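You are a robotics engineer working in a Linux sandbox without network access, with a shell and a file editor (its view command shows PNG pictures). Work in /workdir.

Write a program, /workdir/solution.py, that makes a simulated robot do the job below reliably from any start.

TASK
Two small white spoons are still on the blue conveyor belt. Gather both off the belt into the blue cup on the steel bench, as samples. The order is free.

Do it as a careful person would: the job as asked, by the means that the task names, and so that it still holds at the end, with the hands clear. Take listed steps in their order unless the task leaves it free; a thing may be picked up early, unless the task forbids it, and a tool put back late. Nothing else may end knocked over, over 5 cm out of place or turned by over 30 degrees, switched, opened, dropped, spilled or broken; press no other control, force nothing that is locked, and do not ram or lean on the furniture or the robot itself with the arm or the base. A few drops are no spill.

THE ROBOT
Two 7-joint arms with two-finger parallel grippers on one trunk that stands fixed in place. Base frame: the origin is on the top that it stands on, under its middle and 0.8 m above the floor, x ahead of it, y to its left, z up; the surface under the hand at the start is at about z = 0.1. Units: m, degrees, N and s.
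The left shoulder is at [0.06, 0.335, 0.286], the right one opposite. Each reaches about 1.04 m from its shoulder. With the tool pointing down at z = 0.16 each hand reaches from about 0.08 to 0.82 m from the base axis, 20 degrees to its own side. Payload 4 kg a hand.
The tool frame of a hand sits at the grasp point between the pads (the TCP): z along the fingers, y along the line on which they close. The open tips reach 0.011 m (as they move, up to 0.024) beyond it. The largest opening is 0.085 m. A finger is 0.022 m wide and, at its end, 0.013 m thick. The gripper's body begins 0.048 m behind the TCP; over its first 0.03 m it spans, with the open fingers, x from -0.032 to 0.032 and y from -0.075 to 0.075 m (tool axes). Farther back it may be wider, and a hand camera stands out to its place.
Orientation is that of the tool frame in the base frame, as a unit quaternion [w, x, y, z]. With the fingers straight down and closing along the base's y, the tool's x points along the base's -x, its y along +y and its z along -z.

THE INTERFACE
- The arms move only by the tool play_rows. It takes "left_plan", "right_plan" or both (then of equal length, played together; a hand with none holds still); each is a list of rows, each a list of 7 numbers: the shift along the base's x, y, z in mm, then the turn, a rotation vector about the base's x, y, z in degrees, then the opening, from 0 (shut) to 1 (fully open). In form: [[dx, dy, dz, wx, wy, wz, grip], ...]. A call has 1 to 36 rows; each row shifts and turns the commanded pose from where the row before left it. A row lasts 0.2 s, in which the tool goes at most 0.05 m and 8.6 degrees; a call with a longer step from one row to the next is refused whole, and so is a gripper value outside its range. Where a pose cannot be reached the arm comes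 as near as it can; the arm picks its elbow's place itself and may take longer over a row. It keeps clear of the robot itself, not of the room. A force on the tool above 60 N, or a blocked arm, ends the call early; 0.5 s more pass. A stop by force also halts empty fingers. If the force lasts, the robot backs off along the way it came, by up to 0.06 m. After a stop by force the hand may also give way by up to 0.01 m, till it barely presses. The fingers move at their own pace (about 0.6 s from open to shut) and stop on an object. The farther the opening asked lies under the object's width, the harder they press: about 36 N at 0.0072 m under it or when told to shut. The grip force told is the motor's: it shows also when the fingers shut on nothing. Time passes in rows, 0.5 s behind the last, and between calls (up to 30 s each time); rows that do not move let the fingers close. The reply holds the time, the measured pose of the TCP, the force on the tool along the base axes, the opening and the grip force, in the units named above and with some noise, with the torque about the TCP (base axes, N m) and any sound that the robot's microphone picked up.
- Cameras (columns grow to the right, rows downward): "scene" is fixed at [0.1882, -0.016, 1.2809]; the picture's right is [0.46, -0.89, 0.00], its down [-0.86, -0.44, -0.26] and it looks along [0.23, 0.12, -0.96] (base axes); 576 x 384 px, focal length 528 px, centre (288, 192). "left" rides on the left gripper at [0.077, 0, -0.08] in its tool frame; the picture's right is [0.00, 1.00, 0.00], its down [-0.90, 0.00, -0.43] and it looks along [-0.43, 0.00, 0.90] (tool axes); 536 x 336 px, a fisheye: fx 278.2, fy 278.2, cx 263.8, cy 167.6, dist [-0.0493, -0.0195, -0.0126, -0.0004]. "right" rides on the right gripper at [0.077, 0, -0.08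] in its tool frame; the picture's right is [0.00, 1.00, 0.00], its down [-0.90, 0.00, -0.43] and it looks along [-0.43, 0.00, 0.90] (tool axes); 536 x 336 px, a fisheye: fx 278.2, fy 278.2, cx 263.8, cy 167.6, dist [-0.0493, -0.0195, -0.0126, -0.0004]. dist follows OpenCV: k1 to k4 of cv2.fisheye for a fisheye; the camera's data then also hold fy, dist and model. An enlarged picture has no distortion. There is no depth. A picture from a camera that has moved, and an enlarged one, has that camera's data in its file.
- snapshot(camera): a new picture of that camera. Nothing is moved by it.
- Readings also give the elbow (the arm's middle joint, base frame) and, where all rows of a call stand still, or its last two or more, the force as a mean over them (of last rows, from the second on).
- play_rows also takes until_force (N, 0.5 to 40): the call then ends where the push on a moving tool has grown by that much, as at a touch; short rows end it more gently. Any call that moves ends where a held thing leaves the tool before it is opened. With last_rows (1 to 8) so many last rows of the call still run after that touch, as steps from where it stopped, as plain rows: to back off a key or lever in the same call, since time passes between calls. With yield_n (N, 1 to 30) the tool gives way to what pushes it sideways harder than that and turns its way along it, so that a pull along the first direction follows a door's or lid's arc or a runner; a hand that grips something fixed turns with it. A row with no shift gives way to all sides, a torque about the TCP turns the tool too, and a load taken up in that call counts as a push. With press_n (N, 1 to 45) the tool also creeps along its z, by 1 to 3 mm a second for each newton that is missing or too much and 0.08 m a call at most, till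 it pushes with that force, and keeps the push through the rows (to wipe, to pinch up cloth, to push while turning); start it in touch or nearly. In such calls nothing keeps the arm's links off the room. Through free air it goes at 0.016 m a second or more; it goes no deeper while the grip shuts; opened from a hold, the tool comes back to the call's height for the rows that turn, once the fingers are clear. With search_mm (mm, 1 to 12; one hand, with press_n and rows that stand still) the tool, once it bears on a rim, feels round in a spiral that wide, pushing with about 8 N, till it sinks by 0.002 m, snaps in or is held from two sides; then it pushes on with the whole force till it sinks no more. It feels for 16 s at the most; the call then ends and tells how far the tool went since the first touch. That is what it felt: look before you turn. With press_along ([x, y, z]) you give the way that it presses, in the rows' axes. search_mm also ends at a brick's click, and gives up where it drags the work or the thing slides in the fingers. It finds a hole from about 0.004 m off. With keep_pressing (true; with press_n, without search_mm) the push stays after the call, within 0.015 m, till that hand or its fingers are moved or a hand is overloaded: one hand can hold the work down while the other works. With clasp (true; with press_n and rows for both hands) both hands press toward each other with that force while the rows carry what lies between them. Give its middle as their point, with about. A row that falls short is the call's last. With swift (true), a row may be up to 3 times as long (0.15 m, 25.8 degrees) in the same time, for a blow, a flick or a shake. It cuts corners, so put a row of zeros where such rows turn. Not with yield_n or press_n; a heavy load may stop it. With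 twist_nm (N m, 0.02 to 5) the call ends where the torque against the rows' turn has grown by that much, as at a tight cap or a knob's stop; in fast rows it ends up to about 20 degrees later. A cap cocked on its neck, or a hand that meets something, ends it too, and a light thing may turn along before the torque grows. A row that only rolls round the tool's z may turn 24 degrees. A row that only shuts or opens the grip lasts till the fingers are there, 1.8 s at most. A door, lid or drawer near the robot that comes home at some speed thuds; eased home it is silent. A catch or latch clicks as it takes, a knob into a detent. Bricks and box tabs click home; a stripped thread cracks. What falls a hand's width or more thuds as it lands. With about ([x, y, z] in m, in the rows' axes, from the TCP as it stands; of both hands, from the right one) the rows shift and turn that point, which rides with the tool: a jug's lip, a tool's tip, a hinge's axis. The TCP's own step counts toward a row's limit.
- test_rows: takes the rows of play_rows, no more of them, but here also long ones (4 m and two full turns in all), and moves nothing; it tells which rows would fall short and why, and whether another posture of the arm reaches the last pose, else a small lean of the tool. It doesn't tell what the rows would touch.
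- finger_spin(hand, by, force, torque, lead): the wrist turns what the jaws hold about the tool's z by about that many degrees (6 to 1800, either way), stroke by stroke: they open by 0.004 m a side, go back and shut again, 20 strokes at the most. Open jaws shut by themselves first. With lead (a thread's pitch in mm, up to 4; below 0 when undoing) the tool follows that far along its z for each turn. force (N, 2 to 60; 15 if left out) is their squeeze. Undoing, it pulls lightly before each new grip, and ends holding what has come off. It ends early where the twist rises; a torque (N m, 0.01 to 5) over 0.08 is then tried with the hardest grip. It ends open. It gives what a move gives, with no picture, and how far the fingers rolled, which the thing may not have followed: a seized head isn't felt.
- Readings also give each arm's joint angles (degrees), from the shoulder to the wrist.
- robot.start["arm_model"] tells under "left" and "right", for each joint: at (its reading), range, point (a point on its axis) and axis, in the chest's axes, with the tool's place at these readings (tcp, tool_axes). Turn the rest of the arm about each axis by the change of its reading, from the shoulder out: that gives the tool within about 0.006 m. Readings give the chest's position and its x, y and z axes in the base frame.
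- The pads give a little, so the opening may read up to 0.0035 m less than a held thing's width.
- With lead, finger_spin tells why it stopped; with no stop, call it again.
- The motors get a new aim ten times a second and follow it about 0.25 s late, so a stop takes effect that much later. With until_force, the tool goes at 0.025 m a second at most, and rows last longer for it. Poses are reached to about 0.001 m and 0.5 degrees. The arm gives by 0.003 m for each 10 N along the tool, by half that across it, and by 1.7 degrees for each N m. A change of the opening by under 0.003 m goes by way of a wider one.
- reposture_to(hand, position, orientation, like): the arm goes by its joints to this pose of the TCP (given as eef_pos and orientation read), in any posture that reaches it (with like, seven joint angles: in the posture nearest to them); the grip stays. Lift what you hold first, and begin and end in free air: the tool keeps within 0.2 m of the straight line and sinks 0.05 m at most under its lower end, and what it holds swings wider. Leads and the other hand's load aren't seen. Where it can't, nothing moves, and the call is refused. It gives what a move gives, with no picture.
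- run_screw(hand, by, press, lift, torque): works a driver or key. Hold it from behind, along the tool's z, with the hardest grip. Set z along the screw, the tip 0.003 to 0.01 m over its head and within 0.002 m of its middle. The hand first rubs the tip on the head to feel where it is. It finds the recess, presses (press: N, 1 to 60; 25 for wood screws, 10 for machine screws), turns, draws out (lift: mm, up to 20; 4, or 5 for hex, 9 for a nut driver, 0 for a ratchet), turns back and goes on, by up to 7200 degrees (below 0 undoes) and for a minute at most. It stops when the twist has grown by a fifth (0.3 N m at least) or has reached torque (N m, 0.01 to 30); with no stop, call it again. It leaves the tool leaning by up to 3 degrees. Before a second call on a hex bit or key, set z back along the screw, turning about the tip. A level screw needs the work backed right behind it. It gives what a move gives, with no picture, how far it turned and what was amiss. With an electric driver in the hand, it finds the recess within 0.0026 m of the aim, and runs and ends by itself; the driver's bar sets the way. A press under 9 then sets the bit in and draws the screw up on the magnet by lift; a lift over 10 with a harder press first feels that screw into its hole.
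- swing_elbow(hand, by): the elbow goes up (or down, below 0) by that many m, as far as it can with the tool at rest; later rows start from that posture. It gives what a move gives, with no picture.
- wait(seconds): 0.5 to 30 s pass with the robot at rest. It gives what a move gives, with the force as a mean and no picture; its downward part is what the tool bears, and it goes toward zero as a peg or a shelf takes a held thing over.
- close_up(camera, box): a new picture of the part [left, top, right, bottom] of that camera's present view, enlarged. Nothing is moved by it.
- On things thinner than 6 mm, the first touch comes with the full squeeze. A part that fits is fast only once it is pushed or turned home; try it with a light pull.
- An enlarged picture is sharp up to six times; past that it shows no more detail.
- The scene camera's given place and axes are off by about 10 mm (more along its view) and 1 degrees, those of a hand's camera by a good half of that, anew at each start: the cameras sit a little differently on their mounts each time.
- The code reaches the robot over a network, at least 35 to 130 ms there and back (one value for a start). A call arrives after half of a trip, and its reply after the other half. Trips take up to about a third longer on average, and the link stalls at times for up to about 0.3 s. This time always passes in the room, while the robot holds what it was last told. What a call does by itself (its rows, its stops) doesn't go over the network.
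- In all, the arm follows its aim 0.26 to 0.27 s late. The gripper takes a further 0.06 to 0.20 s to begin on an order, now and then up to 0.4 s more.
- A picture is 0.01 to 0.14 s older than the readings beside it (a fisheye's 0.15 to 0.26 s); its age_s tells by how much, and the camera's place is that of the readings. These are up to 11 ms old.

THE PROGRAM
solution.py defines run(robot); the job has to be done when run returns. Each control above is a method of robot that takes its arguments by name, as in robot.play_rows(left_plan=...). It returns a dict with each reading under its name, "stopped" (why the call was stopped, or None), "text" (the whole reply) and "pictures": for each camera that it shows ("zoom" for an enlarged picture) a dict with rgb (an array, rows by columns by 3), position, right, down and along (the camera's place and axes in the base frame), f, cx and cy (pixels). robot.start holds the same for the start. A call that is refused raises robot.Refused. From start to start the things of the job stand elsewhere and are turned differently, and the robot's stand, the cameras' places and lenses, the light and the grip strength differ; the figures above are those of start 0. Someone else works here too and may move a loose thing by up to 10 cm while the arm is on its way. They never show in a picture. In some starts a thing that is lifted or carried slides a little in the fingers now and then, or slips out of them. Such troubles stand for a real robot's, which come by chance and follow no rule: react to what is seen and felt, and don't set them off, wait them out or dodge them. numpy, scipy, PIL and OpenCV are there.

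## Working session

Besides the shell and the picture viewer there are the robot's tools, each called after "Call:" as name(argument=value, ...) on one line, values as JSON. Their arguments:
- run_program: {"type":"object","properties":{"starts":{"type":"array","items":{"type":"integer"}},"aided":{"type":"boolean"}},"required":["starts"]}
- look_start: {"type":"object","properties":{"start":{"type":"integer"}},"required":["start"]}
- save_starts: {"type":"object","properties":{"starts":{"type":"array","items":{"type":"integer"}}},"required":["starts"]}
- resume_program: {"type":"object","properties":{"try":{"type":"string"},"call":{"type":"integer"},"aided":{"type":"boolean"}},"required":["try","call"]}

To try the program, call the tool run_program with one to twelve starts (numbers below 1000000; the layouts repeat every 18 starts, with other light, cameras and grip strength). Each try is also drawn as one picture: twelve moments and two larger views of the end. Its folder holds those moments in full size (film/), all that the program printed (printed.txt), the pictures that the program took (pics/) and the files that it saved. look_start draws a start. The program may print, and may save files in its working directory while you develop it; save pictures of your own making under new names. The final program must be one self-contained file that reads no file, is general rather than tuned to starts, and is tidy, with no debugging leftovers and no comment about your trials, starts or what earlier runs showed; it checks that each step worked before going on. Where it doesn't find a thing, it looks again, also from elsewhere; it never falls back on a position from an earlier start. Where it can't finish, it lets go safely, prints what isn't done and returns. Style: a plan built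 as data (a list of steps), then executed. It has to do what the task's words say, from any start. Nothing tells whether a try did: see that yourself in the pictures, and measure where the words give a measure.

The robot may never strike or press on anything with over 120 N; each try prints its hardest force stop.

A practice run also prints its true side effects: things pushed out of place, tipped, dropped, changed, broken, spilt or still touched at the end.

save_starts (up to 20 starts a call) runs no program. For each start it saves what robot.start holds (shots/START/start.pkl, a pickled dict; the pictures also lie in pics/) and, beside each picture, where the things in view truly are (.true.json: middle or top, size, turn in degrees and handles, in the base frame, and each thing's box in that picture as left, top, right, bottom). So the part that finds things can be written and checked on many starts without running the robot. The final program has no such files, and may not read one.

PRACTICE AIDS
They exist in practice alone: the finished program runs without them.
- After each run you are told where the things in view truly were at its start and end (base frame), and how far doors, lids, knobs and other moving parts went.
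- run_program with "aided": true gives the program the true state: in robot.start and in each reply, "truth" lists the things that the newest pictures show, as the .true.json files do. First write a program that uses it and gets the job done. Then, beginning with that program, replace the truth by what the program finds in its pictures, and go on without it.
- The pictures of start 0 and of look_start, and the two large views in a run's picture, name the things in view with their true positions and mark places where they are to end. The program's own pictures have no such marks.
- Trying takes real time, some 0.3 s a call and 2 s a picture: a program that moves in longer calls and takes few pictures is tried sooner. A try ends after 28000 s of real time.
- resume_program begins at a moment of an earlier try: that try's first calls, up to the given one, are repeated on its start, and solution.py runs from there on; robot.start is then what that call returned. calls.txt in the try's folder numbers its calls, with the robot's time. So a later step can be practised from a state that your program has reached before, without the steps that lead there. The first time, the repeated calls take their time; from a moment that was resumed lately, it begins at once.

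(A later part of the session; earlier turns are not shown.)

```bash
cd /workdir && ls && cat build.sh && cat harness.py && wc -l part_*.py
```

```text
__pycache__
aided1.py
build.sh
clean.py
exp_body.py
exp_body2.py
exp_geo.py
exp_head.py
harness.py
m.png
m2.png
m_left0.png
m_left1.png
m_right0.png
m_right1.png
m_scene0.png
m_scene1.png
m_scene2.png
mont.py
mounts.pkl
part_arm.py
part_job.py
part_station.py
part_vision.py
pics
runs
shots
solution.py
start0
t1.py
t10.py
t11.py
t12.py
t2.py
t3.py
t4.py
t5.py
t6.py
t7.py
t8.py
t9.py
tab.py
tags.py
v2.py
vis.py
xlib.py
cat part_vision.py part_arm.py part_station.py part_job.py > clean.py
cat clean.py "$@" > solution.py
python -m py_compile solution.py


# ================= development harness (not part of the final program)
import pickle, time, traceback
_run = run
class _Spy:
    def __init__(s, robot): s.r = robot; s.start = robot.start; s.Refused = robot.Refused; s.log = [("start", robot.start, None)]; s.last = robot.start; s.f = open("trace.txt", "w"); s.tag = ""
    def say(s, *a): print(*a, file=s.f, flush=True)
    def test_rows(s, **k):
        r = s.r.test_rows(**k)
        if "every row" not in r["text"]: s.say("   test:", r["text"][:200].replace("\n", " "))
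        return r
    def play_rows(s, **k):
        k = MEDDLE(s, k)
        r = s.last = s.r.play_rows(**k); h = "right" if "right_plan" in k else "left"
        s.say(f"   {r['time_s']} {h[0]} n{len(k[h+'_plan'])}", r[h+"_eef_pos"], "w", r[h+"_width"], "j7", r[h+"_joint angles"][6], "F", r[h+"_force"], {a: b for a, b in k.items() if "plan" not in a} or "", (r["stopped"] or "")[:70], *[l for l in r["text"].split("\n") if l.startswith("heard")])
        return r
    def snapshot(s, **k):
        r = s.r.snapshot(**k); s.log.append((s.tag, r, s.last)); s.say("   snap", len(s.log) - 1, k["camera"], [(t["centre"], t["yaw"], t["tilt"]) for t in r.get("truth", []) if t["name"] in ("plastic spoon", "sample cup")] or ""); return r
def MEDDLE(s, k): return k
def run(robot):
    np.set_printoptions(precision=4, suppress=True, linewidth=200)
    spy = _Spy(robot)
    def wrap_step(name):
        f = getattr(Job, name)
        def g(job, *a):
            spy.tag = name; spy.say(name, *a); t = time.process_time(); spy.job = job
            try: return f(job, *a)
            except Hitch as e: spy.say("  HITCH", e); raise
            finally: spy.say("  end", name, f"cpu {time.process_time()-t:.1f}", "leads", [(np.round(l.xy, 4).tolist(), round(l.yaw), l.surface, l.face_up, round(float(l.score), 2)) for l in job.leads], "cup", job.cup, "white", job.white and round(job.white, 2), "in", job.in_cup, *((job.station.belt, job.mount) if name in ("survey_belt", "confirm") else ()))
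        setattr(Job, name, g)
    for n in "park_spare_arm locate_belt survey_belt find_cup count_cup find_spoon confirm make_room grip_spoon carry_spoon release_spoon check_belt stand_down".split(): wrap_step(n)
    try: _run(spy)
    except Exception: spy.say(traceback.format_exc()); raise
    finally: pickle.dump(spy.log, open("log.pkl", "wb"))
  129 part_arm.py
  464 part_job.py
   71 part_station.py
  250 part_vision.py
  914 total
```

```bash
cd /workdir && cat part_vision.py
```

```text
"""Gather the two white spoons from the conveyor belt into the blue cup.

The right hand does the work. Lengths are in metres and angles in degrees, in the base frame.
"""
from collections import namedtuple
from itertools import islice, product

import cv2
import numpy as np
from scipy.optimize import least_squares
from scipy.spatial.transform import Rotation

SPOON_COUNT = 2
BELT_Z = 0.1
BENCH_Z = 0.0
CUP_HEIGHT, CUP_RADIUS, CUP_FOOT_RADIUS = 0.055, 0.0415, 0.032
OUTLINE_HEIGHT = {True: 0.007, False: 0.002}  # of a spoon over what it lies on, by "face up"

Spoon = namedtuple("Spoon", "xy yaw surface face_up score scale")  # yaw: from the stub to the bowl
Belt = namedtuple("Belt", "near left right")


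# ---------------------------------------------------------------- geometry

def unit(angle):
    return np.array([np.cos(np.radians(angle)), np.sin(np.radians(angle))])


def bearing(vector):
    return np.degrees(np.arctan2(vector[1], vector[0]))


def turned(points, angle):
    c, s = unit(angle)
    return np.asarray(points) @ np.array([[c, s], [-s, c]])


def wrap(angle):
    return (angle + 180) % 360 - 180


def distance(a, b):
    return np.linalg.norm(np.subtract(a, b), axis=-1)


def grid(low, high, step):
    return np.stack(np.meshgrid(*(np.arange(a, b, step) for a, b in zip(low, high)), indexing="ij"), -1)


def at_height(xy, z):
    xy = np.asarray(xy, float)
    return np.concatenate([xy, np.full((*xy.shape[:-1], 1), z)], -1)


def spoon_outline():
    """Points and outward normals round a spoon whose bowl points along +x."""
    a = np.radians(np.linspace(-146, 146, 60))
    bowl = np.column_stack([5 + 21 * np.cos(a), 13 * np.sin(a)])
    side = np.linspace([-14.5, 7], [-25, 4.7], 8)
    end = np.linspace([-26, 3], [-26, -3], 5)
    points = np.vstack([bowl, side, end, side[::-1] * [1, -1]]) / 1000
    along = np.roll(points, -1, 0) - np.roll(points, 1, 0)
    return points, turned(along, -90) / np.linalg.norm(along, axis=1)[:, None]


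OUTLINE, NORMALS = spoon_outline()


# ---------------------------------------------------------------- seeing

class View:
    """A picture, with its camera's pose corrected by the mount's shift and rotation vector."""

    def __init__(self, picture, mount=np.zeros(6)):
        self.picture, self.mount = picture, mount
        self.rgb = np.asarray(picture["rgb"], np.float32)
        self.axes = np.column_stack([picture[name] for name in ("right", "down", "along")])

    @property
    def origin(self):
        return self.picture["position"] + self.axes @ self.mount[:3]

    def project(self, points):
        lens = self.picture
        local = (points - self.origin) @ self.axes @ Rotation.from_rotvec(self.mount[3:]).as_matrix()
        off_axis = np.hypot(local[..., 0], local[..., 1]) + 1e-12
        angle = np.arctan2(off_axis, local[..., 2])
        if lens.get("model") == "fisheye":
            radius = angle * np.polyval([*lens["dist"][::-1], 1], angle ** 2)
        else:
            radius = np.tan(angle)
        stretch = np.where(angle < 1.05, radius, 99) / off_axis
        return local[..., :2] * stretch[..., None] * [lens["f"], lens.get("fy", lens["f"])] + [lens["cx"], lens["cy"]]

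    def sample(self, xy, z):
        """The colours at a 2-D array of places on the level z, and which of them are in the picture."""
        pixels = self.project(at_height(xy, z)).astype(np.float32) - 0.5
        seen = ((pixels >= 0) & (pixels <= np.array(self.rgb.shape[1::-1]) - 1)).all(-1)
        return cv2.remap(self.rgb, pixels, None, cv2.INTER_LINEAR, borderMode=cv2.BORDER_REPLICATE), seen


def blueness(rgb):
    return (rgb[..., 2] - rgb[..., 0]) / (rgb[..., 2] + rgb[..., 0] + 30)


def peaks(scores, places, least, spacing, most=4):
    """Indices of the best scores that lie apart from each other."""
    scores = scores.copy()
    for _ in range(most):
        index = np.unravel_index(scores.argmax(), scores.shape)
        if scores[index] < least:
            return
        yield index
        scores[distance(places, places[index]) < spacing] = -1


def edge_offsets(slopes, offsets):
    """Where the edge lies on each profile across an outline, and how far to trust it."""
    slopes = slopes * np.exp(-(offsets / offsets[-1]) ** 2 / 2)
    weights = slopes ** 4 + 1e-20
    strength = slopes.max(1)
    return weights @ offsets / weights.sum(1), np.minimum(1, strength / (np.median(strength) + 1e-6))


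def fit_spoon(view, xy, yaw, surface, score):
    """Fit the outline closely. Face up, the ribbed stub is darker than the bowl."""
    scale, face_up = 1.0, True
    for reach in (0.004, 0.003, 0.002):
        z = surface + OUTLINE_HEIGHT[face_up]
        points, normals = turned(OUTLINE, yaw), turned(NORMALS, yaw)
        offsets = np.linspace(-reach, reach, 33)
        rgb, seen = view.sample(xy + scale * points[:, None] + offsets[:, None] * normals[:, None], z)
        miss, trust = edge_offsets(np.abs(np.gradient(cv2.blur(rgb[..., 0], (3, 1)), axis=1)), offsets)
        effect = np.column_stack([normals, (turned(points, 90) * normals).sum(1), (points * normals).sum(1)])
        change = least_squares(lambda q: trust * seen.all(1) * (effect @ q - miss) / 0.0005,
                               np.zeros(4), loss="soft_l1").x
        xy, yaw, scale = xy + change[:2], yaw + np.degrees(change[2]), np.clip(scale + change[3], 0.8, 1.2)
        stub, bowl = (view.sample(xy + scale * turned(grid(low, high, 0.0005), yaw), z)[0][..., 0]
                      for low, high in (((-0.0235, -0.003), (-0.016, 0.003)), ((-0.008, -0.007), (0.018, 0.007))))
        if reach > 0.002:
            face_up = bool(np.percentile(stub, 25) < 0.87 * np.median(bowl))
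    return Spoon(xy, yaw, surface, face_up, score, scale)


def find_spoons(view, places, allowed, surface, least):
    """Spoons on a level surface, by how well the edges follow their outline; the best first.

    Edges count by their strength against those near by, as white on steel has little contrast.
    """
    step, half, yaws = distance(places[0, 0], places[0, 1]), 29, np.arange(0, 360, 10)
    rgb, seen = view.sample(places, surface + 0.004)
    grey = cv2.GaussianBlur(rgb[..., :2].mean(-1), (0, 0), 0.8)
    slope = (cv2.Sobel(grey, -1, 0, 1) + 1j * cv2.Sobel(grey, -1, 1, 0)) / 8
    usual = 0.3 + 0.5 * cv2.GaussianBlur(np.abs(slope), (0, 0), 6)
    edges = slope ** 2 / (np.abs(slope) ** 2 + usual ** 2) * seen
    scores = []
    for yaw in yaws:
        wanted = (turned(NORMALS, yaw) @ [1, 1j]) ** 2
        wanted -= wanted.mean()
        kernel = np.zeros((2 * half + 1, 2 * half + 1), complex)
        cells = np.round(turned(OUTLINE, yaw) / step).astype(int) + half
        np.add.at(kernel, tuple(cells.T), wanted / np.sum(np.abs(wanted) ** 2))
        scores.append(sum(cv2.filter2D(part(edges).astype(np.float32), -1, part(kernel), borderType=cv2.BORDER_CONSTANT)
                          for part in (np.real, np.imag)))
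    best, turn = np.max(scores, 0) * allowed, np.argmax(scores, 0)
    return [fit_spoon(view, places[i], yaws[turn[i]], surface, best[i]) for i in peaks(best, places, least, 0.022)]


def fit_cup(view, xy):
    """Fit the rim where the wall does not show beyond it. Gives its middle and the share of it that fits."""
    normals = unit(np.arange(0, 360, 4)).T
    shrink = 1 - CUP_HEIGHT / (view.origin[2] - BENCH_Z)
    for reach in (0.02, 0.01, 0.005):
        foot = (view.origin[:2] - xy) * (1 - shrink)
        outer = normals[normals @ foot + CUP_FOOT_RADIUS * shrink < CUP_RADIUS]
        offsets = np.linspace(-reach, reach, 41)
        rgb, seen = view.sample(xy + (CUP_RADIUS + offsets[:, None]) * outer[:, None], BENCH_Z + CUP_HEIGHT)
        blue = cv2.blur(blueness(rgb), (3, 1))
        miss, trust = edge_offsets(np.maximum(0, -np.gradient(blue, axis=1)), offsets)
        trust = trust * seen.all(1) * (blue.max(1) - blue[:, -1] > 0.15)
        fit = least_squares(lambda q: np.append(trust * (outer @ q[:2] + q[2] - miss), 3 * q[2]) / 0.001,
                            np.zeros(3), loss="cauchy")
        xy = xy + fit.x[:2]
    return xy, np.mean((trust > 0) & (np.abs(outer @ fit.x[:2] + fit.x[2] - miss) < 0.002))


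def find_cups(view, low, high, least=0.35):
    """Vivid blue discs of the cup's size, as (middle, share of the rim that fits); the best first."""
    step = 0.003
    places = grid(low, high, step)
    rgb, seen = view.sample(places, BENCH_Z + CUP_HEIGHT)
    blue = (np.clip((blueness(rgb) - 0.15) / 0.25, 0, 1) * seen).astype(np.float32)
    radius = distance(grid((-0.063, -0.063), (0.064, 0.064), step), 0)
    disc, ring = radius < CUP_RADIUS - 0.003, np.abs(radius - CUP_RADIUS - 0.014) < 0.007
    scores = cv2.filter2D(blue, -1, disc / disc.sum() - ring / ring.sum(), borderType=cv2.BORDER_CONSTANT)
    return [fit_cup(view, places[i]) for i in peaks(scores, places, least, 0.06)]


def white_in_cup(view, xy):
    """How many spoons' worth of white shows in the cup, seen from above."""
    step = 0.001
    places = grid(xy - CUP_RADIUS, xy + CUP_RADIUS, step)
    rgb, seen = view.sample(places, BENCH_Z + 0.01)
    inside = seen & (distance(places, xy) < CUP_RADIUS - 0.002)
    return np.sum(inside & (blueness(rgb) < 0.15)) * step ** 2 / cv2.contourArea(OUTLINE.astype(np.float32))


def longest_run(flags):
    edges = np.flatnonzero(np.diff(np.concatenate([[0], flags, [0]]))).reshape(-1, 2)
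    return max(edges, key=lambda run: run[1] - run[0], default=(0, 0))


def find_belt(views):
    """The wide blue band that runs away from the robot, or None."""
    step = 0.002
    places = grid((0.1, -1.0), (0.9, 0.8), step)
    blue, seen = np.zeros((2, *places.shape[:2]))
    for view in views:
        rgb, shown = view.sample(places, BELT_Z)
        shown &= rgb.max(-1) > 70
        blue += shown & (blueness(rgb) > 0.1)
        seen += shown
    ahead = places[:, 0, 0] > 0.5
    first, last = longest_run(blue[ahead].sum(0) > 0.4 * seen[ahead].sum(0) + 10)
    if not 0.2 < (last - first) * step < 0.5:
        return None
    near = longest_run(blue[:, first:last].sum(1) > 0.35 * seen[:, first:last].sum(1))[0]
    return Belt(places[near, 0, 0], places[0, last - 1, 1] + step / 2, places[0, first, 1] - step / 2)


def calibrate(sightings):
    """The hand camera's mount error that best explains (spoon number, view, spoon) sightings on the belt."""
    ends = np.array([[-0.026, 0], [0.026, 0]])
    firsts = list({number: (number, spoon) for number, _, spoon in reversed(sightings)}.values())
    slots = {number: 6 + 3 * i for i, (number, _) in enumerate(firsts)}
    marks = []
    for number, view, spoon in sightings:
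        z = spoon.surface + OUTLINE_HEIGHT[spoon.face_up]
        pixels = view.project(at_height(spoon.xy + spoon.scale * turned(ends, spoon.yaw), z))
        marks.append((slots[number], View(view.picture), z, pixels))

    def misses(q):
        out = [q[:6] / [0.004, 0.004, 0.008, 0.01, 0.01, 0.01]]
        for i, view, z, pixels in marks:
            view.mount = q[:6]
            out.append((view.project(at_height(q[i:i + 2] + turned(ends, np.degrees(q[i + 2])), z)) - pixels).ravel())
        return np.concatenate(out)

    guess = np.concatenate([np.zeros(6), *([*spoon.xy, np.radians(spoon.yaw)] for _, spoon in firsts)])
    return least_squares(misses, guess, loss="soft_l1", x_scale=0.005).x[:6]
```

```bash
cd /workdir && cat part_arm.py part_station.py
```

```text
# ---------------------------------------------------------------- moving

SHOULDER = {"left": np.array([0.06, 0.335]), "right": np.array([0.06, -0.335])}
FULL_OPENING = 0.085
CAMERA_OFFSET, CAMERA_HEIGHT = 0.077, 0.08
WRIST_LIMIT = 165
POINTING_DOWN = Rotation.from_euler("y", 180, degrees=True)


def pose(xy, z, yaw, lean=(0, 0)):
    """A tool pose. The camera is opposite the yaw; the fingers lean from plumb along the vector lean."""
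    return np.array([*xy, z, yaw, *lean], float)


def rotation(poses):
    yaw, lean = poses[..., 3:4], poses[..., 4:]
    return (Rotation.from_rotvec(at_height(turned(lean, -90), 0), degrees=True)
            * Rotation.from_rotvec(yaw * [0, 0, 1], degrees=True) * POINTING_DOWN)


def raised(p, height):
    return p + [0, 0, height, 0, 0, 0]


def at_least(p, z):
    return raised(p, max(0, z - p[2]))


def stretched(p):
    """The pose p, with the right hand leaning outward as far as it must to reach there."""
    out = p[:2] - SHOULDER["right"]
    need = (np.linalg.norm(out) - 0.72 + 0.82 * p[2] ** 2) / 0.0055
    way = unit(bearing(out))
    return pose(p[:2], p[2], p[3], p[4:] + way * max(0, need - p[4:] @ way) * (need > 0))


def subdivide(waypoints, step, turn):
    """Poses along the straight legs between waypoints, at most step and turn apart."""
    poses = [waypoints[0]]
    for goal in waypoints[1:]:
        change = goal - poses[-1]
        count = max(1, np.linalg.norm(change[:3]) / step, np.linalg.norm(change[3:]) / turn)
        poses += list(np.linspace(poses[-1], goal, int(np.ceil(count)) + 1)[1:])
    return np.array(poses)


def tip_reach(width):
    """How far the fingertips stand beyond the tool's grasp point at this opening."""
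    return np.interp(width, [0, 0.04, 0.061, 0.068, 0.085], [0.024, 0.0225, 0.0192, 0.017, 0.011])


def hand_points(width, loaded):
    """Points that fill the hand's bulk, in the tool frame."""
    tip = tip_reach(width)
    boxes = [(-0.011, 0.011, width / 2 + 0.013, tip, -0.017),  # fingers
             (-0.013, 0.013, width / 2 + 0.031, -0.017, -0.037),  # knuckles
             (-0.018, 0.018, 0.075, -0.037, -0.1),  # links
             (-0.053, 0.097, 0.018, -0.082, -0.125),  # camera and connector
             (-0.038, 0.038, 0.038, -0.1, -0.13),  # body
             (-0.038, 0.08, 0.05, -0.13, -0.18)]  # wrist
    if loaded:
        boxes.append((-0.028, 0.028, 0.028, tip + 0.01, tip))
    return np.array([point for x0, x1, y, z0, z1 in boxes for point in product(
        *(np.linspace(a, b, int(np.ceil(abs(b - a) / 0.028)) + 1) for a, b in ((x0, x1), (-y, y), (z0, z1))))])


class Arm:
    """One hand: its latest readings, and waypoints turned into rows."""

    def __init__(self, robot, side):
        self.robot, self.side, self.reply = robot, side, robot.start
        self.opening = FULL_OPENING
        self.pose = self.measured(0)

    def reading(self, name):
        return self.reply[f"{self.side}_{name}"]

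    @property
    def width(self):
        return self.reading("width")

    def measured(self, near_yaw):
        w, x, y, z = self.reading("orientation")
        actual = Rotation.from_quat([x, y, z, w])
        fingers = actual.apply([0, 0, 1])
        lean = unit(bearing(fingers)) * np.degrees(np.arccos(np.clip(-fingers[2], -1, 1)))
        roll = (rotation(pose((0, 0), 0, near_yaw, lean)).inv() * actual).as_rotvec(degrees=True)[2]
        return np.array([*self.reading("eef_pos"), near_yaw - roll, *lean])

    def azimuth(self, p):
        return bearing(p[:2] - SHOULDER[self.side])

    def wrist_angle(self, p):
        """About what the last joint would read at pose p."""
        return self.reading("joint angles")[6] + p[3] - self.pose[3] - self.azimuth(p) + self.azimuth(self.pose)

    def unwound(self, p):
        """The pose p with the whole turns of yaw that keep the wrist in its range."""
        wrist = self.wrist_angle(p)
        return p + [0, 0, 0, wrap(wrist) - wrist, 0, 0]

    def rows(self, waypoints, step, turn):
        poses = subdivide([self.pose, *waypoints], step, turn)
        turns = (rotation(poses[1:]) * rotation(poses[:-1]).inv()).as_rotvec(degrees=True)
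        grips = np.full(len(turns), self.opening / FULL_OPENING)
        return np.column_stack([1000 * np.diff(poses[:, :3], axis=0), turns, grips]).tolist()

    def can_reach(self, waypoints):
        if abs(self.wrist_angle(waypoints[-1])) > WRIST_LIMIT:
            return False
        reply = self.robot.test_rows(**{f"{self.side}_plan": self.rows(waypoints, 0.15, 40)[:36]})
        return "every row is in reach" in reply["text"]

    def move(self, waypoints, opening=None, step=0.049, **options):
        """Go through the waypoints and come to rest. Tells whether the hand got to the last one."""
        if opening is not None:
            self.opening = min(opening, FULL_OPENING)
        goal = waypoints[-1]
        rows = self.rows([*waypoints, goal, goal], step, 8.2)
        near_yaw = (self.pose[3] + goal[3]) / 2
        for first in range(0, len(rows), 36):
            self.reply = self.robot.play_rows(**{f"{self.side}_plan": rows[first:first + 36]}, **options)
            if self.reply["stopped"]:
                break
        self.pose = self.measured(near_yaw)
        return (not self.reply["stopped"] and distance(self.pose[:3], goal[:3]) < 0.01
                and distance(self.pose[3:], goal[3:]) < 6)


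# ---------------------------------------------------------------- the station

BEAM_Z = 0.03
# The conveyor and what stands round it, from the belt's near left corner: x from, to, y from, to, top.
FITTINGS = {
    "belt and frame": (-0.02, 1.2, -0.36, 0.012, BELT_Z),
    "wheel and encoder": (-0.005, 0.062, -0.02, 0.05, 0.165),
    "encoder arm": (0.06, 0.205, -0.003, 0.05, 0.14),
    "left bracket": (0.1, 0.153, -0.03, 0.01, 0.127),
    "right bracket": (0.1, 0.153, -0.36, -0.317, 0.127),
    "end guard": (-0.088, -0.02, -0.38, 0.024, 0.125),
    "catch tray": (-0.135, 0, -0.365, 0.01, 0.05),
    "valve block": (0.075, 0.17, 0.155, 0.25, 0.062),
    "valve fitting": (0.1, 0.126, 0.135, 0.16, 0.04),
    "hoses and valve post": (0.07, 0.35, 0.25, 0.75, 0.27),
    "tub and scale": (-0.04, 0.07, 0.245, 0.52, 0.062),
    "cross beam": (0.25, 0.315, 0, 0.25, BEAM_Z),
    "pushers": (0.35, 1.2, 0.02, 0.14, 0.12),
    "gusset and cables": (0.3, 1.2, 0.14, 0.75, 0.19),
    "dish, switch box and cables": (-0.16, 1.2, -0.8, -0.4, 0.19),
}
# The way off the belt that has open surface under it all along, and the yaw at which the hand is slim in it.
LANE = [(0.255, -0.04), (0.255, 0.085), (0.235, 0.105), (0.06, 0.1), (-0.02, 0.125), (-0.16, 0.115), (-0.2, 0.05),
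        (-0.2, -0.3)]
LANE_YAW = -90


class Station:
    """What the hand has to keep clear of, as rows of x from, to, y from, to, top and corner radius."""

    def __init__(self, belt):
        self.belt, self.corner = belt, np.array([belt.near, belt.left])
        self.blocks = np.array([(*block, 0) for block in FITTINGS.values()])
        self.blocks[:, :4] += np.repeat(self.corner, 2)
        self.lane = self.corner + LANE

    @staticmethod
    def gaps(xy, blocks):
        x, y = xy[..., :1], xy[..., 1:2]
        return np.hypot(x - np.clip(x, blocks[:, 0], blocks[:, 1]),
                        y - np.clip(y, blocks[:, 2], blocks[:, 3])) - blocks[:, 5]

    def height(self, xy, margin=0.0, loose=()):
        """The top of the highest thing within the margin of each place."""
        blocks = np.array([*self.blocks, *loose])
        return np.where(self.gaps(np.asarray(xy), blocks) <= margin, blocks[:, 4], BENCH_Z).max(-1)

    def floor(self, poses, hand, margin, loose=(), surface=-1.0):
        """The lowest z of each pose at which the hand stays a margin off all that rises over the surface."""
        poses = np.atleast_2d(poses)
        offsets = np.einsum("nij,mj->nmi", rotation(poses).as_matrix(), hand)
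        tops = self.height(poses[:, None, :2] + offsets[..., :2], margin, loose)
        return np.where(tops > surface + 0.002, tops + margin - offsets[..., 2], -1).max(1)

    def route(self, start, goal):
        """The corners of the way from start to goal along the lane."""
        lengths = np.concatenate([[0], np.cumsum(distance(self.lane[1:], self.lane[:-1]))])
        marks = np.arange(0, lengths[-1], 0.005)
        points = np.column_stack([np.interp(marks, lengths, values) for values in self.lane.T])
        enter, leave = distance(points, start).argmin(), distance(points, goal).argmin()
        if start[0] > self.belt.near and start[1] < self.belt.left:
            return [*self.lane[lengths < marks[leave] - 0.03], goal]
        if enter > leave:
            return [*self.lane[(lengths < marks[enter] - 0.03) & (lengths > marks[leave] + 0.03)][::-1], goal]
        return [*self.lane[(lengths > marks[enter] + 0.01) & (lengths < marks[leave] - 0.03)], goal]


def disc(xy, radius, top):
    return (xy[0], xy[0], xy[1], xy[1], top, radius)
```

```bash
cd /workdir && cat part_job.py
```

```text
# ---------------------------------------------------------------- the job

# turn: of the tool from the spoon's axis; shift: toward the bowl; rise: after touching down; lean: toward the bowl.
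Grip = namedtuple("Grip", "face_up turn shift opening rise lean most_lean")
GRIPS = [Grip(True, 0, 0.005, 0.043, 0.0015, 0, 5),  # across the bowl
         Grip(True, 90, 0, 0.066, 0.005, 0, 2),  # end to end
         Grip(False, 90, -0.007, 0.061, 0.007, 2.5, 2)]  # end to end: face down, the sides give no hold
SURVEY = [((0.1, -0.17), -35), ((0.25, 0.02), -90), ((0.32, -0.17), -180)]  # camera from the belt's corner, yaw
BENCH_PLACES = [(-0.15, 0.1), (0.1, 0.12), (-0.2, 0.3), (-0.2, -0.1), (-0.2, -0.3)]  # from the belt's corner
CARRY_Z = BENCH_Z + 0.095  # low, so that a spoon that slips does not bounce far, yet over the cup's rim
LEAD_SCORE = {BELT_Z: 0.62, BEAM_Z: 0.55, BENCH_Z: 0.5}
SURE_SCORE = {BELT_Z: 0.62, BEAM_Z: 0.6, BENCH_Z: 0.54}


class Hitch(Exception):
    """A step did not work out."""


class Job:
    def __init__(self, robot):
        self.robot, self.arm, self.spare = robot, Arm(robot, "right"), Arm(robot, "left")
        self.mount, self.sightings, self.untouched = np.zeros(6), [], {}
        self.station = self.cup = self.white = self.spoon = self.drop = None
        self.leads = []  # spoons seen outside the cup
        self.trail = []  # places near which a spoon went missing
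        self.misses = []  # places where a spoon could not be confirmed or gripped
        self.searches = self.in_cup = 0
        self.parked = self.surveyed = self.belt_clear = self.released = self.cup_in_doubt = False

    @property
    def holding(self):
        return self.arm.opening == 0 and self.arm.width > 0.003

    # ---- moving with care

    def loose(self, but=None):
        """The cup and the other spoon, as things to keep clear of."""
        discs = [] if self.cup is None else [disc(self.cup, CUP_RADIUS, BENCH_Z + CUP_HEIGHT)]
        for other in self.leads:
            if other.score > 0.6 and (but is None or distance(other.xy, but.xy) > 0.015):
                discs += [disc(other.xy + along * unit(other.yaw), radius, other.surface + 0.007)
                          for along, radius in ((0.014, 0.011), (0, 0.012), (-0.018, 0.007))]
        return discs

    def move(self, waypoints, may_stop=False, **options):
        """Move the working hand and notice a slip. Tells whether it got there, if it may stop on the way."""
        start, held = self.arm.pose, self.holding
        arrived = self.arm.move(waypoints, **options)
        if held and self.arm.opening == 0 and not self.holding:
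            way = subdivide([start, *waypoints], 0.01, 999)[:, :2]
            behind = way[:distance(way, self.arm.pose[:2]).argmin() + 1][::-1]
            self.note_missing(behind)
            self.cup_in_doubt = distance(behind[0], self.cup) < 0.15
            raise Hitch("the spoon slipped out of the fingers")
        if not (arrived or may_stop):
            raise Hitch(f"the hand did not get there ({self.arm.reply['stopped'] or 'out of reach'})")
        return arrived

    def feel(self, goal):
        """Go slowly toward the goal and stop at a light touch. Gives how far short of it the hand is."""
        self.move([goal], may_stop=True, step=0.003, until_force=3)
        return self.arm.pose[2] - goal[2]

    def way_to(self, goal):
        """Waypoints up, across and down to the goal, or None if the arm cannot go that way."""
        goal, start = self.arm.unwound(goal), self.arm.pose
        hand = hand_points(FULL_OPENING, self.holding)
        cruise = self.station.floor(subdivide([start, goal], 0.02, 10), hand, 0.035, self.loose()).max()
        way = [stretched(p) for p in (at_least(start, cruise), at_least(goal, cruise), goal)]
        return way if self.arm.can_reach(way) else None

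    def travel(self, way, opening=None):
        """The fingers change their opening only once the hand is up in the clear."""
        if opening is not None and opening > self.arm.opening and way[0][2] > self.arm.pose[2] + 0.005:
            self.move(way[:1])
            way = way[1:]
        self.move(way, opening=opening)

    # ---- looking

    def snapshot(self, camera="right"):
        picture = self.robot.snapshot(camera=camera)["pictures"][camera]
        return View(picture, self.mount) if camera == "right" else View(picture)

    def look(self, xy, camera_z, yaw, ahead=0.015):
        """A picture from above a place, which lies that far ahead of the camera; at the nearest yaw that works."""
        options = []
        for turn in range(-150, 181, 30):
            p = pose(xy + (CAMERA_OFFSET - ahead) * unit(yaw + turn), camera_z - CAMERA_HEIGHT, yaw + turn)
            p = at_least(p, self.station.floor(p, hand_points(FULL_OPENING, self.holding), 0.035, self.loose())[0])
            options.append((abs(turn) + 8 * distance(stretched(p)[4:], 0), p))
        for _, p in sorted(options, key=lambda option: option[0]):
            if way := self.way_to(p):
                self.travel(way, None if self.holding else FULL_OPENING)
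                return self.snapshot()
        return None

    def scan(self, view, centre, surfaces, radius=0.14):
        """Note the spoons that a view shows round a place, on open parts of these surfaces."""
        places = grid(centre - radius, centre + radius, 0.001)
        height = self.station.height(places)
        found = []
        for surface in surfaces:
            allowed = cv2.dilate((height == surface).astype(np.uint8), np.ones((17, 17))) > 0
            if self.cup is not None and surface < BELT_Z:
                self.follow_cup(view, 0.85, 0.01)
                allowed &= distance(places, self.cup) > CUP_RADIUS
            if allowed.any():
                found += find_spoons(view, places, allowed, surface, LEAD_SCORE[surface])
        for spoon in found:
            if all(distance(spoon.xy, lead.xy) > 0.022 or spoon.score > lead.score for lead in self.leads):
                self.leads = [spoon, *(lead for lead in self.leads if distance(spoon.xy, lead.xy) > 0.022)]
        return found

    def learn_mount(self, view, spoons):
        """Spoons that have lain still between pictures tell how the camera sits on the hand."""
        for spoon in spoons:
            if spoon.surface == BELT_Z and spoon.score > 0.78 and distance(spoon.xy, view.origin[:2]) < 0.22:
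                number = next((n for n, old in self.untouched.items() if distance(old.xy, spoon.xy) < 0.025
                               and abs(wrap(old.yaw - spoon.yaw)) < 8), len(self.sightings))
                self.untouched[number] = spoon
                self.sightings.append((number, view, spoon))
        if self.sightings:
            self.mount = calibrate(self.sightings)

    def follow_cup(self, view, least_share, least_move=0.0):
        """Update the cup's place from a view. Tells whether the view shows it."""
        for xy, share in find_cups(view, self.cup - 0.2, self.cup + 0.2, 0.3):
            if share >= least_share:
                if distance(xy, self.cup) > least_move:
                    self.cup = xy
                return True
        return False

    def cup_places(self):
        if self.cup is not None:
            yield self.cup
        yield from (xy for xy, share in find_cups(self.snapshot("scene"), (-0.3, -0.9), (0.8, 0.9)) if share > 0.6)
        yield from self.station.corner + BENCH_PLACES

    def look_into_cup(self):
        """A view from straight above the cup, searched for if need be."""
        for place in self.cup_places():
            for _ in range(3):
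                view = self.look(place, BENCH_Z + 0.29, LANE_YAW)
                cups = [xy for xy, share in find_cups(view, place - 0.25, place + 0.25) if share > 0.6] if view else []
                if not cups:
                    break
                self.cup = cups[0]
                if distance(self.cup, place) < 0.025:
                    return view
                place = self.cup
        raise Hitch("the blue cup was not found")

    def look_over_belt(self, turn=0):
        views = []
        for place, yaw in SURVEY:
            if view := self.look(self.station.corner + place, BELT_Z + 0.28, yaw + turn, ahead=0):
                self.learn_mount(view, self.scan(view, self.station.corner + (0.27, -0.17), [BELT_Z], 0.3))
                views.append(view)
        return views

    def note_missing(self, places):
        fresh = []
        for place in places:
            if all(distance(place, other) > 0.09 for other in fresh):
                fresh.append(place)
        self.trail = fresh + [place for place in self.trail if distance(fresh, place).min() > 0.06]

    def misses_at(self, spoon):
        return sum(distance(spoon.xy, place) < 0.02 for place in self.misses)

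    def confirm(self, lead):
        """Look at a spoon from close above, and make it the one to work on if it is there."""
        options = self.grip_options(lead)
        yaw = (options[0][1][3] if options else LANE_YAW) + 60 * self.misses_at(lead)
        self.leads = [other for other in self.leads if other is not lead]
        view = self.look(lead.xy, lead.surface + 0.18, yaw)
        found = self.scan(view, lead.xy, [lead.surface]) if view else []
        self.learn_mount(view, found)
        for spoon in found:
            if distance(spoon.xy, lead.xy) < 0.03 and spoon.score > SURE_SCORE[spoon.surface]:
                self.spoon = fit_spoon(View(view.picture, self.mount), spoon.xy, spoon.yaw, spoon.surface, spoon.score)
                self.leads = [self.spoon, *(other for other in self.leads if distance(other.xy, spoon.xy) > 0.022)]
                return True
        self.misses += [lead.xy] * 3
        self.note_missing([lead.xy])
        return False

    # ---- choosing how to take a spoon

    def grip_options(self, spoon, margin=0.006, face_up=None):
        """(grip, pose at touchdown) for the grips that there is room for, the best first."""
        options = []
        for rank, grip in enumerate(GRIPS):
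            if grip.face_up != (spoon.face_up if face_up is None else face_up):
                continue
            xy, z = spoon.xy + grip.shift * unit(spoon.yaw), spoon.surface + tip_reach(grip.opening)
            for flip in (0, 180):
                poses = np.array([stretched(pose(xy, z, spoon.yaw + grip.turn + flip + skew)) for skew in (0, -10, 10)])
                floors = self.station.floor(poses, hand_points(grip.opening, False), margin, self.loose(spoon),
                                            spoon.surface)
                fitting = poses[(floors <= z) & (distance(poses[:, 4:], 0) <= grip.most_lean)]
                options += [(200 * rank + abs(wrap(p[3] - LANE_YAW)), grip, p) for p in fitting[:1]]
        return [option[1:] for option in sorted(options, key=lambda option: option[0])]

    def drag_options(self, spoon):
        """(start, end) poses of the shut fingers that slide a spoon to where it can be gripped, the shortest first."""
        hand, loose = hand_points(0, False), self.loose(spoon)
        leans = [(0, 0), *(size * unit(way) for size in (15, 30) for way in range(0, 360, 45))]
        yaws = LANE_YAW + np.array(sorted(range(-150, 181, 30), key=abs))
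        starts = np.array([stretched(pose(spoon.xy, spoon.surface + 0.03, yaw, lean)) for lean in leans for yaw in yaws])
        starts[:, :3] = at_height(spoon.xy, spoon.surface + 0.006) - rotation(starts).apply([0, 0, tip_reach(0)])
        starts = starts[self.station.floor(starts, hand, 0.004, loose, spoon.surface) <= starts[:, 2]]
        for length, heading in product((0.04, 0.07, 0.1, 0.15, 0.2, 0.26, 0.32), range(0, 360, 15)):
            shifts = np.linspace(0, length, int(length / 0.015) + 2)[1:, None] * unit(heading)
            if (self.station.height(spoon.xy + shifts, 0.008, loose) != spoon.surface).any():
                continue
            if (self.station.height(spoon.xy + shifts[-1] + 0.03 * unit(np.arange(0, 360, 90)).T) < spoon.surface).any():
                continue
            moved = [spoon._replace(xy=spoon.xy + shifts[-1] * share) for share in (0.8, 1)]
            if not all(self.grip_options(other, 0.015) for other in moved):
                continue
            for start in starts:
                way = start + np.pad(shifts, ((0, 0), (0, 4)))
                if self.station.floor(way, hand, 0.004, loose, spoon.surface).max() <= start[2]:
                    yield start, way[-1]

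    def carry_path(self, goal):
        """Waypoints along the lane, each as low as the things under the hand allow."""
        start = self.arm.pose
        corners = [pose(xy, start[2], goal[3]) for xy in self.station.route(start[:2], goal[:2])]
        poses = np.array([stretched(p) for p in subdivide([start, *corners], 0.04, 7.5)])
        hand, loose = hand_points(self.arm.width, True), self.loose()
        legs = [self.station.floor(np.linspace(a, b, 4), hand, 0.012, loose).max() for a, b in zip(poses, poses[1:])]
        floors = np.maximum(np.maximum([legs[0], *legs], [*legs, legs[-1]]), CARRY_Z)
        apart = np.abs(np.subtract.outer(np.arange(len(poses)), np.arange(len(poses))))
        poses[:, 2] = (floors - 0.027 * apart).max(1)
        poses = [stretched(p) for p in poses]
        return poses if poses[0][2] > start[2] + 0.01 else poses[1:]

    def drop_poses(self):
        """Poses with the fingertips at the cup's rim, the roomiest first. Wide-set fingers stay above the rim."""
        width = self.arm.width
        z = BENCH_Z + CUP_HEIGHT + tip_reach(width) + (0.003 if width > 0.045 else -0.006)
        poses = np.array([stretched(pose(self.cup, z, LANE_YAW + turn)) for turn in sorted(range(-180, 180, 15), key=abs)])
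        poses[:, 2] = np.maximum(z, self.station.floor(poses, hand_points(width + 0.007, False), 0.005, surface=BENCH_Z))
        return [self.arm.unwound(p) for p in sorted(poses, key=lambda p: round(p[2] / 0.015))]

    # ---- steps

    def park_spare_arm(self):
        start = self.spare.pose
        for radius, azimuth in ((0.38, 50), (0.45, 45), (0.45, 30)):
            yaw = start[3] + azimuth - self.spare.azimuth(start)
            way = [at_least(start, 0.42), pose(SHOULDER["left"] + radius * unit(azimuth), 0.42, yaw)]
            if self.spare.can_reach(way):
                self.parked = self.spare.move(way)
                return
        raise Hitch("no place to park was in reach")

    def locate_belt(self):
        views = [*map(View, self.robot.start["pictures"].values()), self.snapshot("scene")]
        for y in (-0.15, -0.45, 0.05):
            if find_belt(views):
                break
            self.move([at_least(self.arm.pose, 0.36), stretched(pose((0.4, y), 0.36, -20))])
            views.append(self.snapshot())
        if not (belt := find_belt(views)):
            raise Hitch("the blue belt was not found")
        self.station = Station(belt)

    def survey_belt(self):
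        views = self.look_over_belt()
        if not (belt := find_belt([View(view.picture, self.mount) for view in views])):
            raise Hitch("the hand camera did not show the belt")
        self.surveyed = distance(self.station.corner, (belt.near, belt.left)) < 0.08
        self.station = Station(belt)

    def find_cup(self):
        view = self.look_into_cup()
        self.white = white_in_cup(view, self.cup)

    def count_cup(self):
        """After a release, or a slip near the cup: see whether there is one more spoon in it."""
        if not self.cup_in_doubt:
            return
        view = self.look_into_cup()
        white = white_in_cup(view, self.cup)
        beside = [spoon for spoon in self.scan(view, self.cup, [BENCH_Z]) if spoon.score > 0.6]
        if white > self.white + 0.3 or (self.released and white > 0.5 and not beside):
            self.in_cup += 1
            self.trail = [place for place in self.trail if distance(place, self.cup) > 0.03]
        elif self.released:
            self.note_missing([self.cup])
        self.white, self.released, self.cup_in_doubt = white, False, False

    def confirm_a_lead(self):
        while leads := [lead for lead in self.leads if self.misses_at(lead) <= 2 + 2 * self.searches]:
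            if self.confirm(min(leads, key=lambda lead: (self.misses_at(lead), lead.score < 0.6,
                                                         not self.grip_options(lead, 0.015), -lead.score))):
                return True
        return False

    def find_spoon(self):
        """Go to a spoon already seen; else search where one went missing, then the whole belt."""
        if self.holding or self.confirm_a_lead():
            return
        turn = (0, 100, -100, 180)[self.searches % 4]
        for place in self.trail:
            if view := self.look(place, 0.31, LANE_YAW + turn, ahead=0.06):
                self.scan(view, place, [BELT_Z, BEAM_Z, BENCH_Z], 0.15)
            if self.confirm_a_lead():
                return
        self.look_over_belt(turn / 3)
        if not self.confirm_a_lead():
            self.searches += 1
            raise Hitch("no spoon was found outside the cup")

    def make_room(self):
        """Slide a spoon into the open with the fingertips if no grip fits where it lies."""
        spoon = self.spoon
        if self.holding or self.grip_options(spoon):
            return
        self.misses.append(spoon.xy)
        for start, end in islice(self.drag_options(spoon), 40):
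            if way := self.way_to(raised(start, 0.015)):
                break
        else:
            raise Hitch("the spoon lies where the fingers cannot get at it")
        self.move(way[:2], opening=0)
        self.move(way[2:])
        self.untouched = {}
        if not 0.008 < self.feel(raised(way[-1], -0.03)) < 0.025:
            raise Hitch("the fingertips did not land on the spoon")
        self.move([self.arm.pose + end - start], may_stop=True, step=0.01, press_n=5)
        moved = spoon._replace(xy=spoon.xy + (self.arm.pose - start)[:2])
        self.move([raised(self.arm.pose, 0.02)], step=0.01)
        self.leads = [moved if lead is spoon else lead for lead in self.leads]
        self.note_missing([moved.xy, spoon.xy])
        if not (self.confirm(moved) and self.grip_options(self.spoon)):
            raise Hitch("the spoon did not slide into the open")

    def lies_between_fingers(self, spoon):
        places = grid(spoon.xy - 0.04, spoon.xy + 0.04, 0.001)
        return bool(find_spoons(self.snapshot(), places, distance(places, spoon.xy) < 0.005, spoon.surface, 0.45))

    def grip_spoon(self):
        if self.holding:
            return
        spoon, failed = self.spoon, self.misses_at(self.spoon)
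        options = self.grip_options(spoon)
        if failed:
            options = [*options, *self.grip_options(spoon, face_up=not spoon.face_up)[:1]]
            options = [*options[failed // 2 % len(options):], *options]
        for grip, touchdown in options:
            if way := self.way_to(raised(touchdown, 0.015)):
                break
        else:
            self.misses.append(spoon.xy)
            raise Hitch("no grip on the spoon was in reach")
        self.move(way[:2], opening=grip.opening)
        self.move(way[2:])
        if not self.lies_between_fingers(spoon):
            if not self.confirm(spoon) or distance(self.spoon.xy, spoon.xy) > 0.004:
                raise Hitch("the spoon is no longer where it was")
            self.move(way[1:2], opening=grip.opening)
            self.move(way[2:])
        touchdown[3], self.untouched = way[-1][3], {}
        self.misses.append(spoon.xy)
        if not 0.003 < self.feel(raised(touchdown, -0.01)) < 0.0145:
            raise Hitch("the fingers did not land beside the spoon")
        self.move([pose(touchdown[:2], self.arm.pose[2] + grip.rise, touchdown[3],
                        touchdown[4:] + grip.lean * unit(spoon.yaw))])
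        self.move([self.arm.pose], opening=0)
        if not self.holding:
            raise Hitch("the fingers shut on nothing")
        self.move([stretched(raised(self.arm.pose, 0.02))], step=0.01)
        self.leads = [lead for lead in self.leads if distance(lead.xy, spoon.xy) > 0.015]

    def carry_spoon(self):
        """Bring the spoon over the cup, wherever the cup stands by then."""
        for _ in range(4):
            for self.drop in self.drop_poses():
                path = self.carry_path(self.drop)
                if self.arm.can_reach([*path[::2], path[-1], self.drop]):
                    break
            else:
                raise Hitch("the cup was not in reach")
            self.move(path)
            if not self.follow_cup(self.snapshot(), 0.5):
                self.look_into_cup()
            elif distance(self.cup, self.drop[:2]) < 0.008:
                return
        raise Hitch("the hand did not come over the cup")

    def release_spoon(self):
        above = self.arm.pose
        blocked = self.feel(pose(self.cup, self.drop[2], self.drop[3], self.drop[4:])) > 0.025
        if blocked or not self.follow_cup(self.snapshot(), 0.45) or distance(self.cup, self.arm.pose[:2]) > 0.012:
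            self.move([above])
            raise Hitch("the spoon was not over the cup's opening")
        self.released = self.cup_in_doubt = True
        self.move([self.arm.pose], opening=self.arm.width + 0.007)
        self.move([at_least(raised(self.arm.pose, 0.02), above[2])], step=0.02)

    def check_belt(self):
        self.leads, self.misses = [], []
        self.belt_clear = len(self.look_over_belt()) > 1 and not self.confirm_a_lead()

    def stand_down(self):
        """Lay a spoon that is still held on the open belt, and lift the hand clear."""
        if self.holding:
            place = pose(self.station.corner + (0.15, -0.17), BELT_Z + 0.04, LANE_YAW)
            self.move(self.way_to(place) or [self.arm.pose], may_stop=True)
            self.feel(raised(self.arm.pose, -0.2))
            self.move([self.arm.pose], may_stop=True, opening=self.arm.width + 0.01)
        self.move([stretched(at_least(self.arm.pose, 0.28))], may_stop=True)


# ---------------------------------------------------------------- the plan

Stage = namedtuple("Stage", "aim steps met tries")


def make_plan(job):
    gather = [job.count_cup, job.find_spoon, job.make_room, job.grip_spoon, job.carry_spoon, job.release_spoon,
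              job.count_cup]
    return [
        Stage("park the left arm", [job.park_spare_arm], lambda: job.parked, 3),
        Stage("find the belt", [job.locate_belt], lambda: job.station is not None, 2),
        Stage("survey the belt", [job.survey_belt], lambda: job.surveyed, 3),
        Stage("find the cup", [job.find_cup], lambda: job.white is not None, 3),
        *(Stage(f"put spoon {n} in the cup", gather, lambda n=n: job.in_cup >= n, 16)
          for n in range(1, SPOON_COUNT + 1)),
        Stage("see that no spoon is left on the belt", [job.check_belt, *gather], lambda: job.belt_clear, 4),
    ]


def execute(plan, hitches):
    """Work through the stages, starting a stage afresh after a hitch. Gives the aims that were not met."""
    for index, stage in enumerate(plan):
        for _ in range(stage.tries):
            try:
                for step in stage.steps:
                    if not stage.met():
                        step()
            except hitches as hitch:
                print(f"{stage.aim}: {hitch}")
        if not stage.met():
            return [left.aim for left in plan[index:]]
    return []


def run(robot):
    job, hitches = Job(robot), (Hitch, robot.Refused)
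    undone = execute(make_plan(job), hitches)
    try:
        job.stand_down()
    except hitches as hitch:
        undone.append(f"lift the hand clear ({hitch})")
    print("Not done: " + "; ".join(undone) if undone else "Both spoons are in the cup and the belt is clear.")
```

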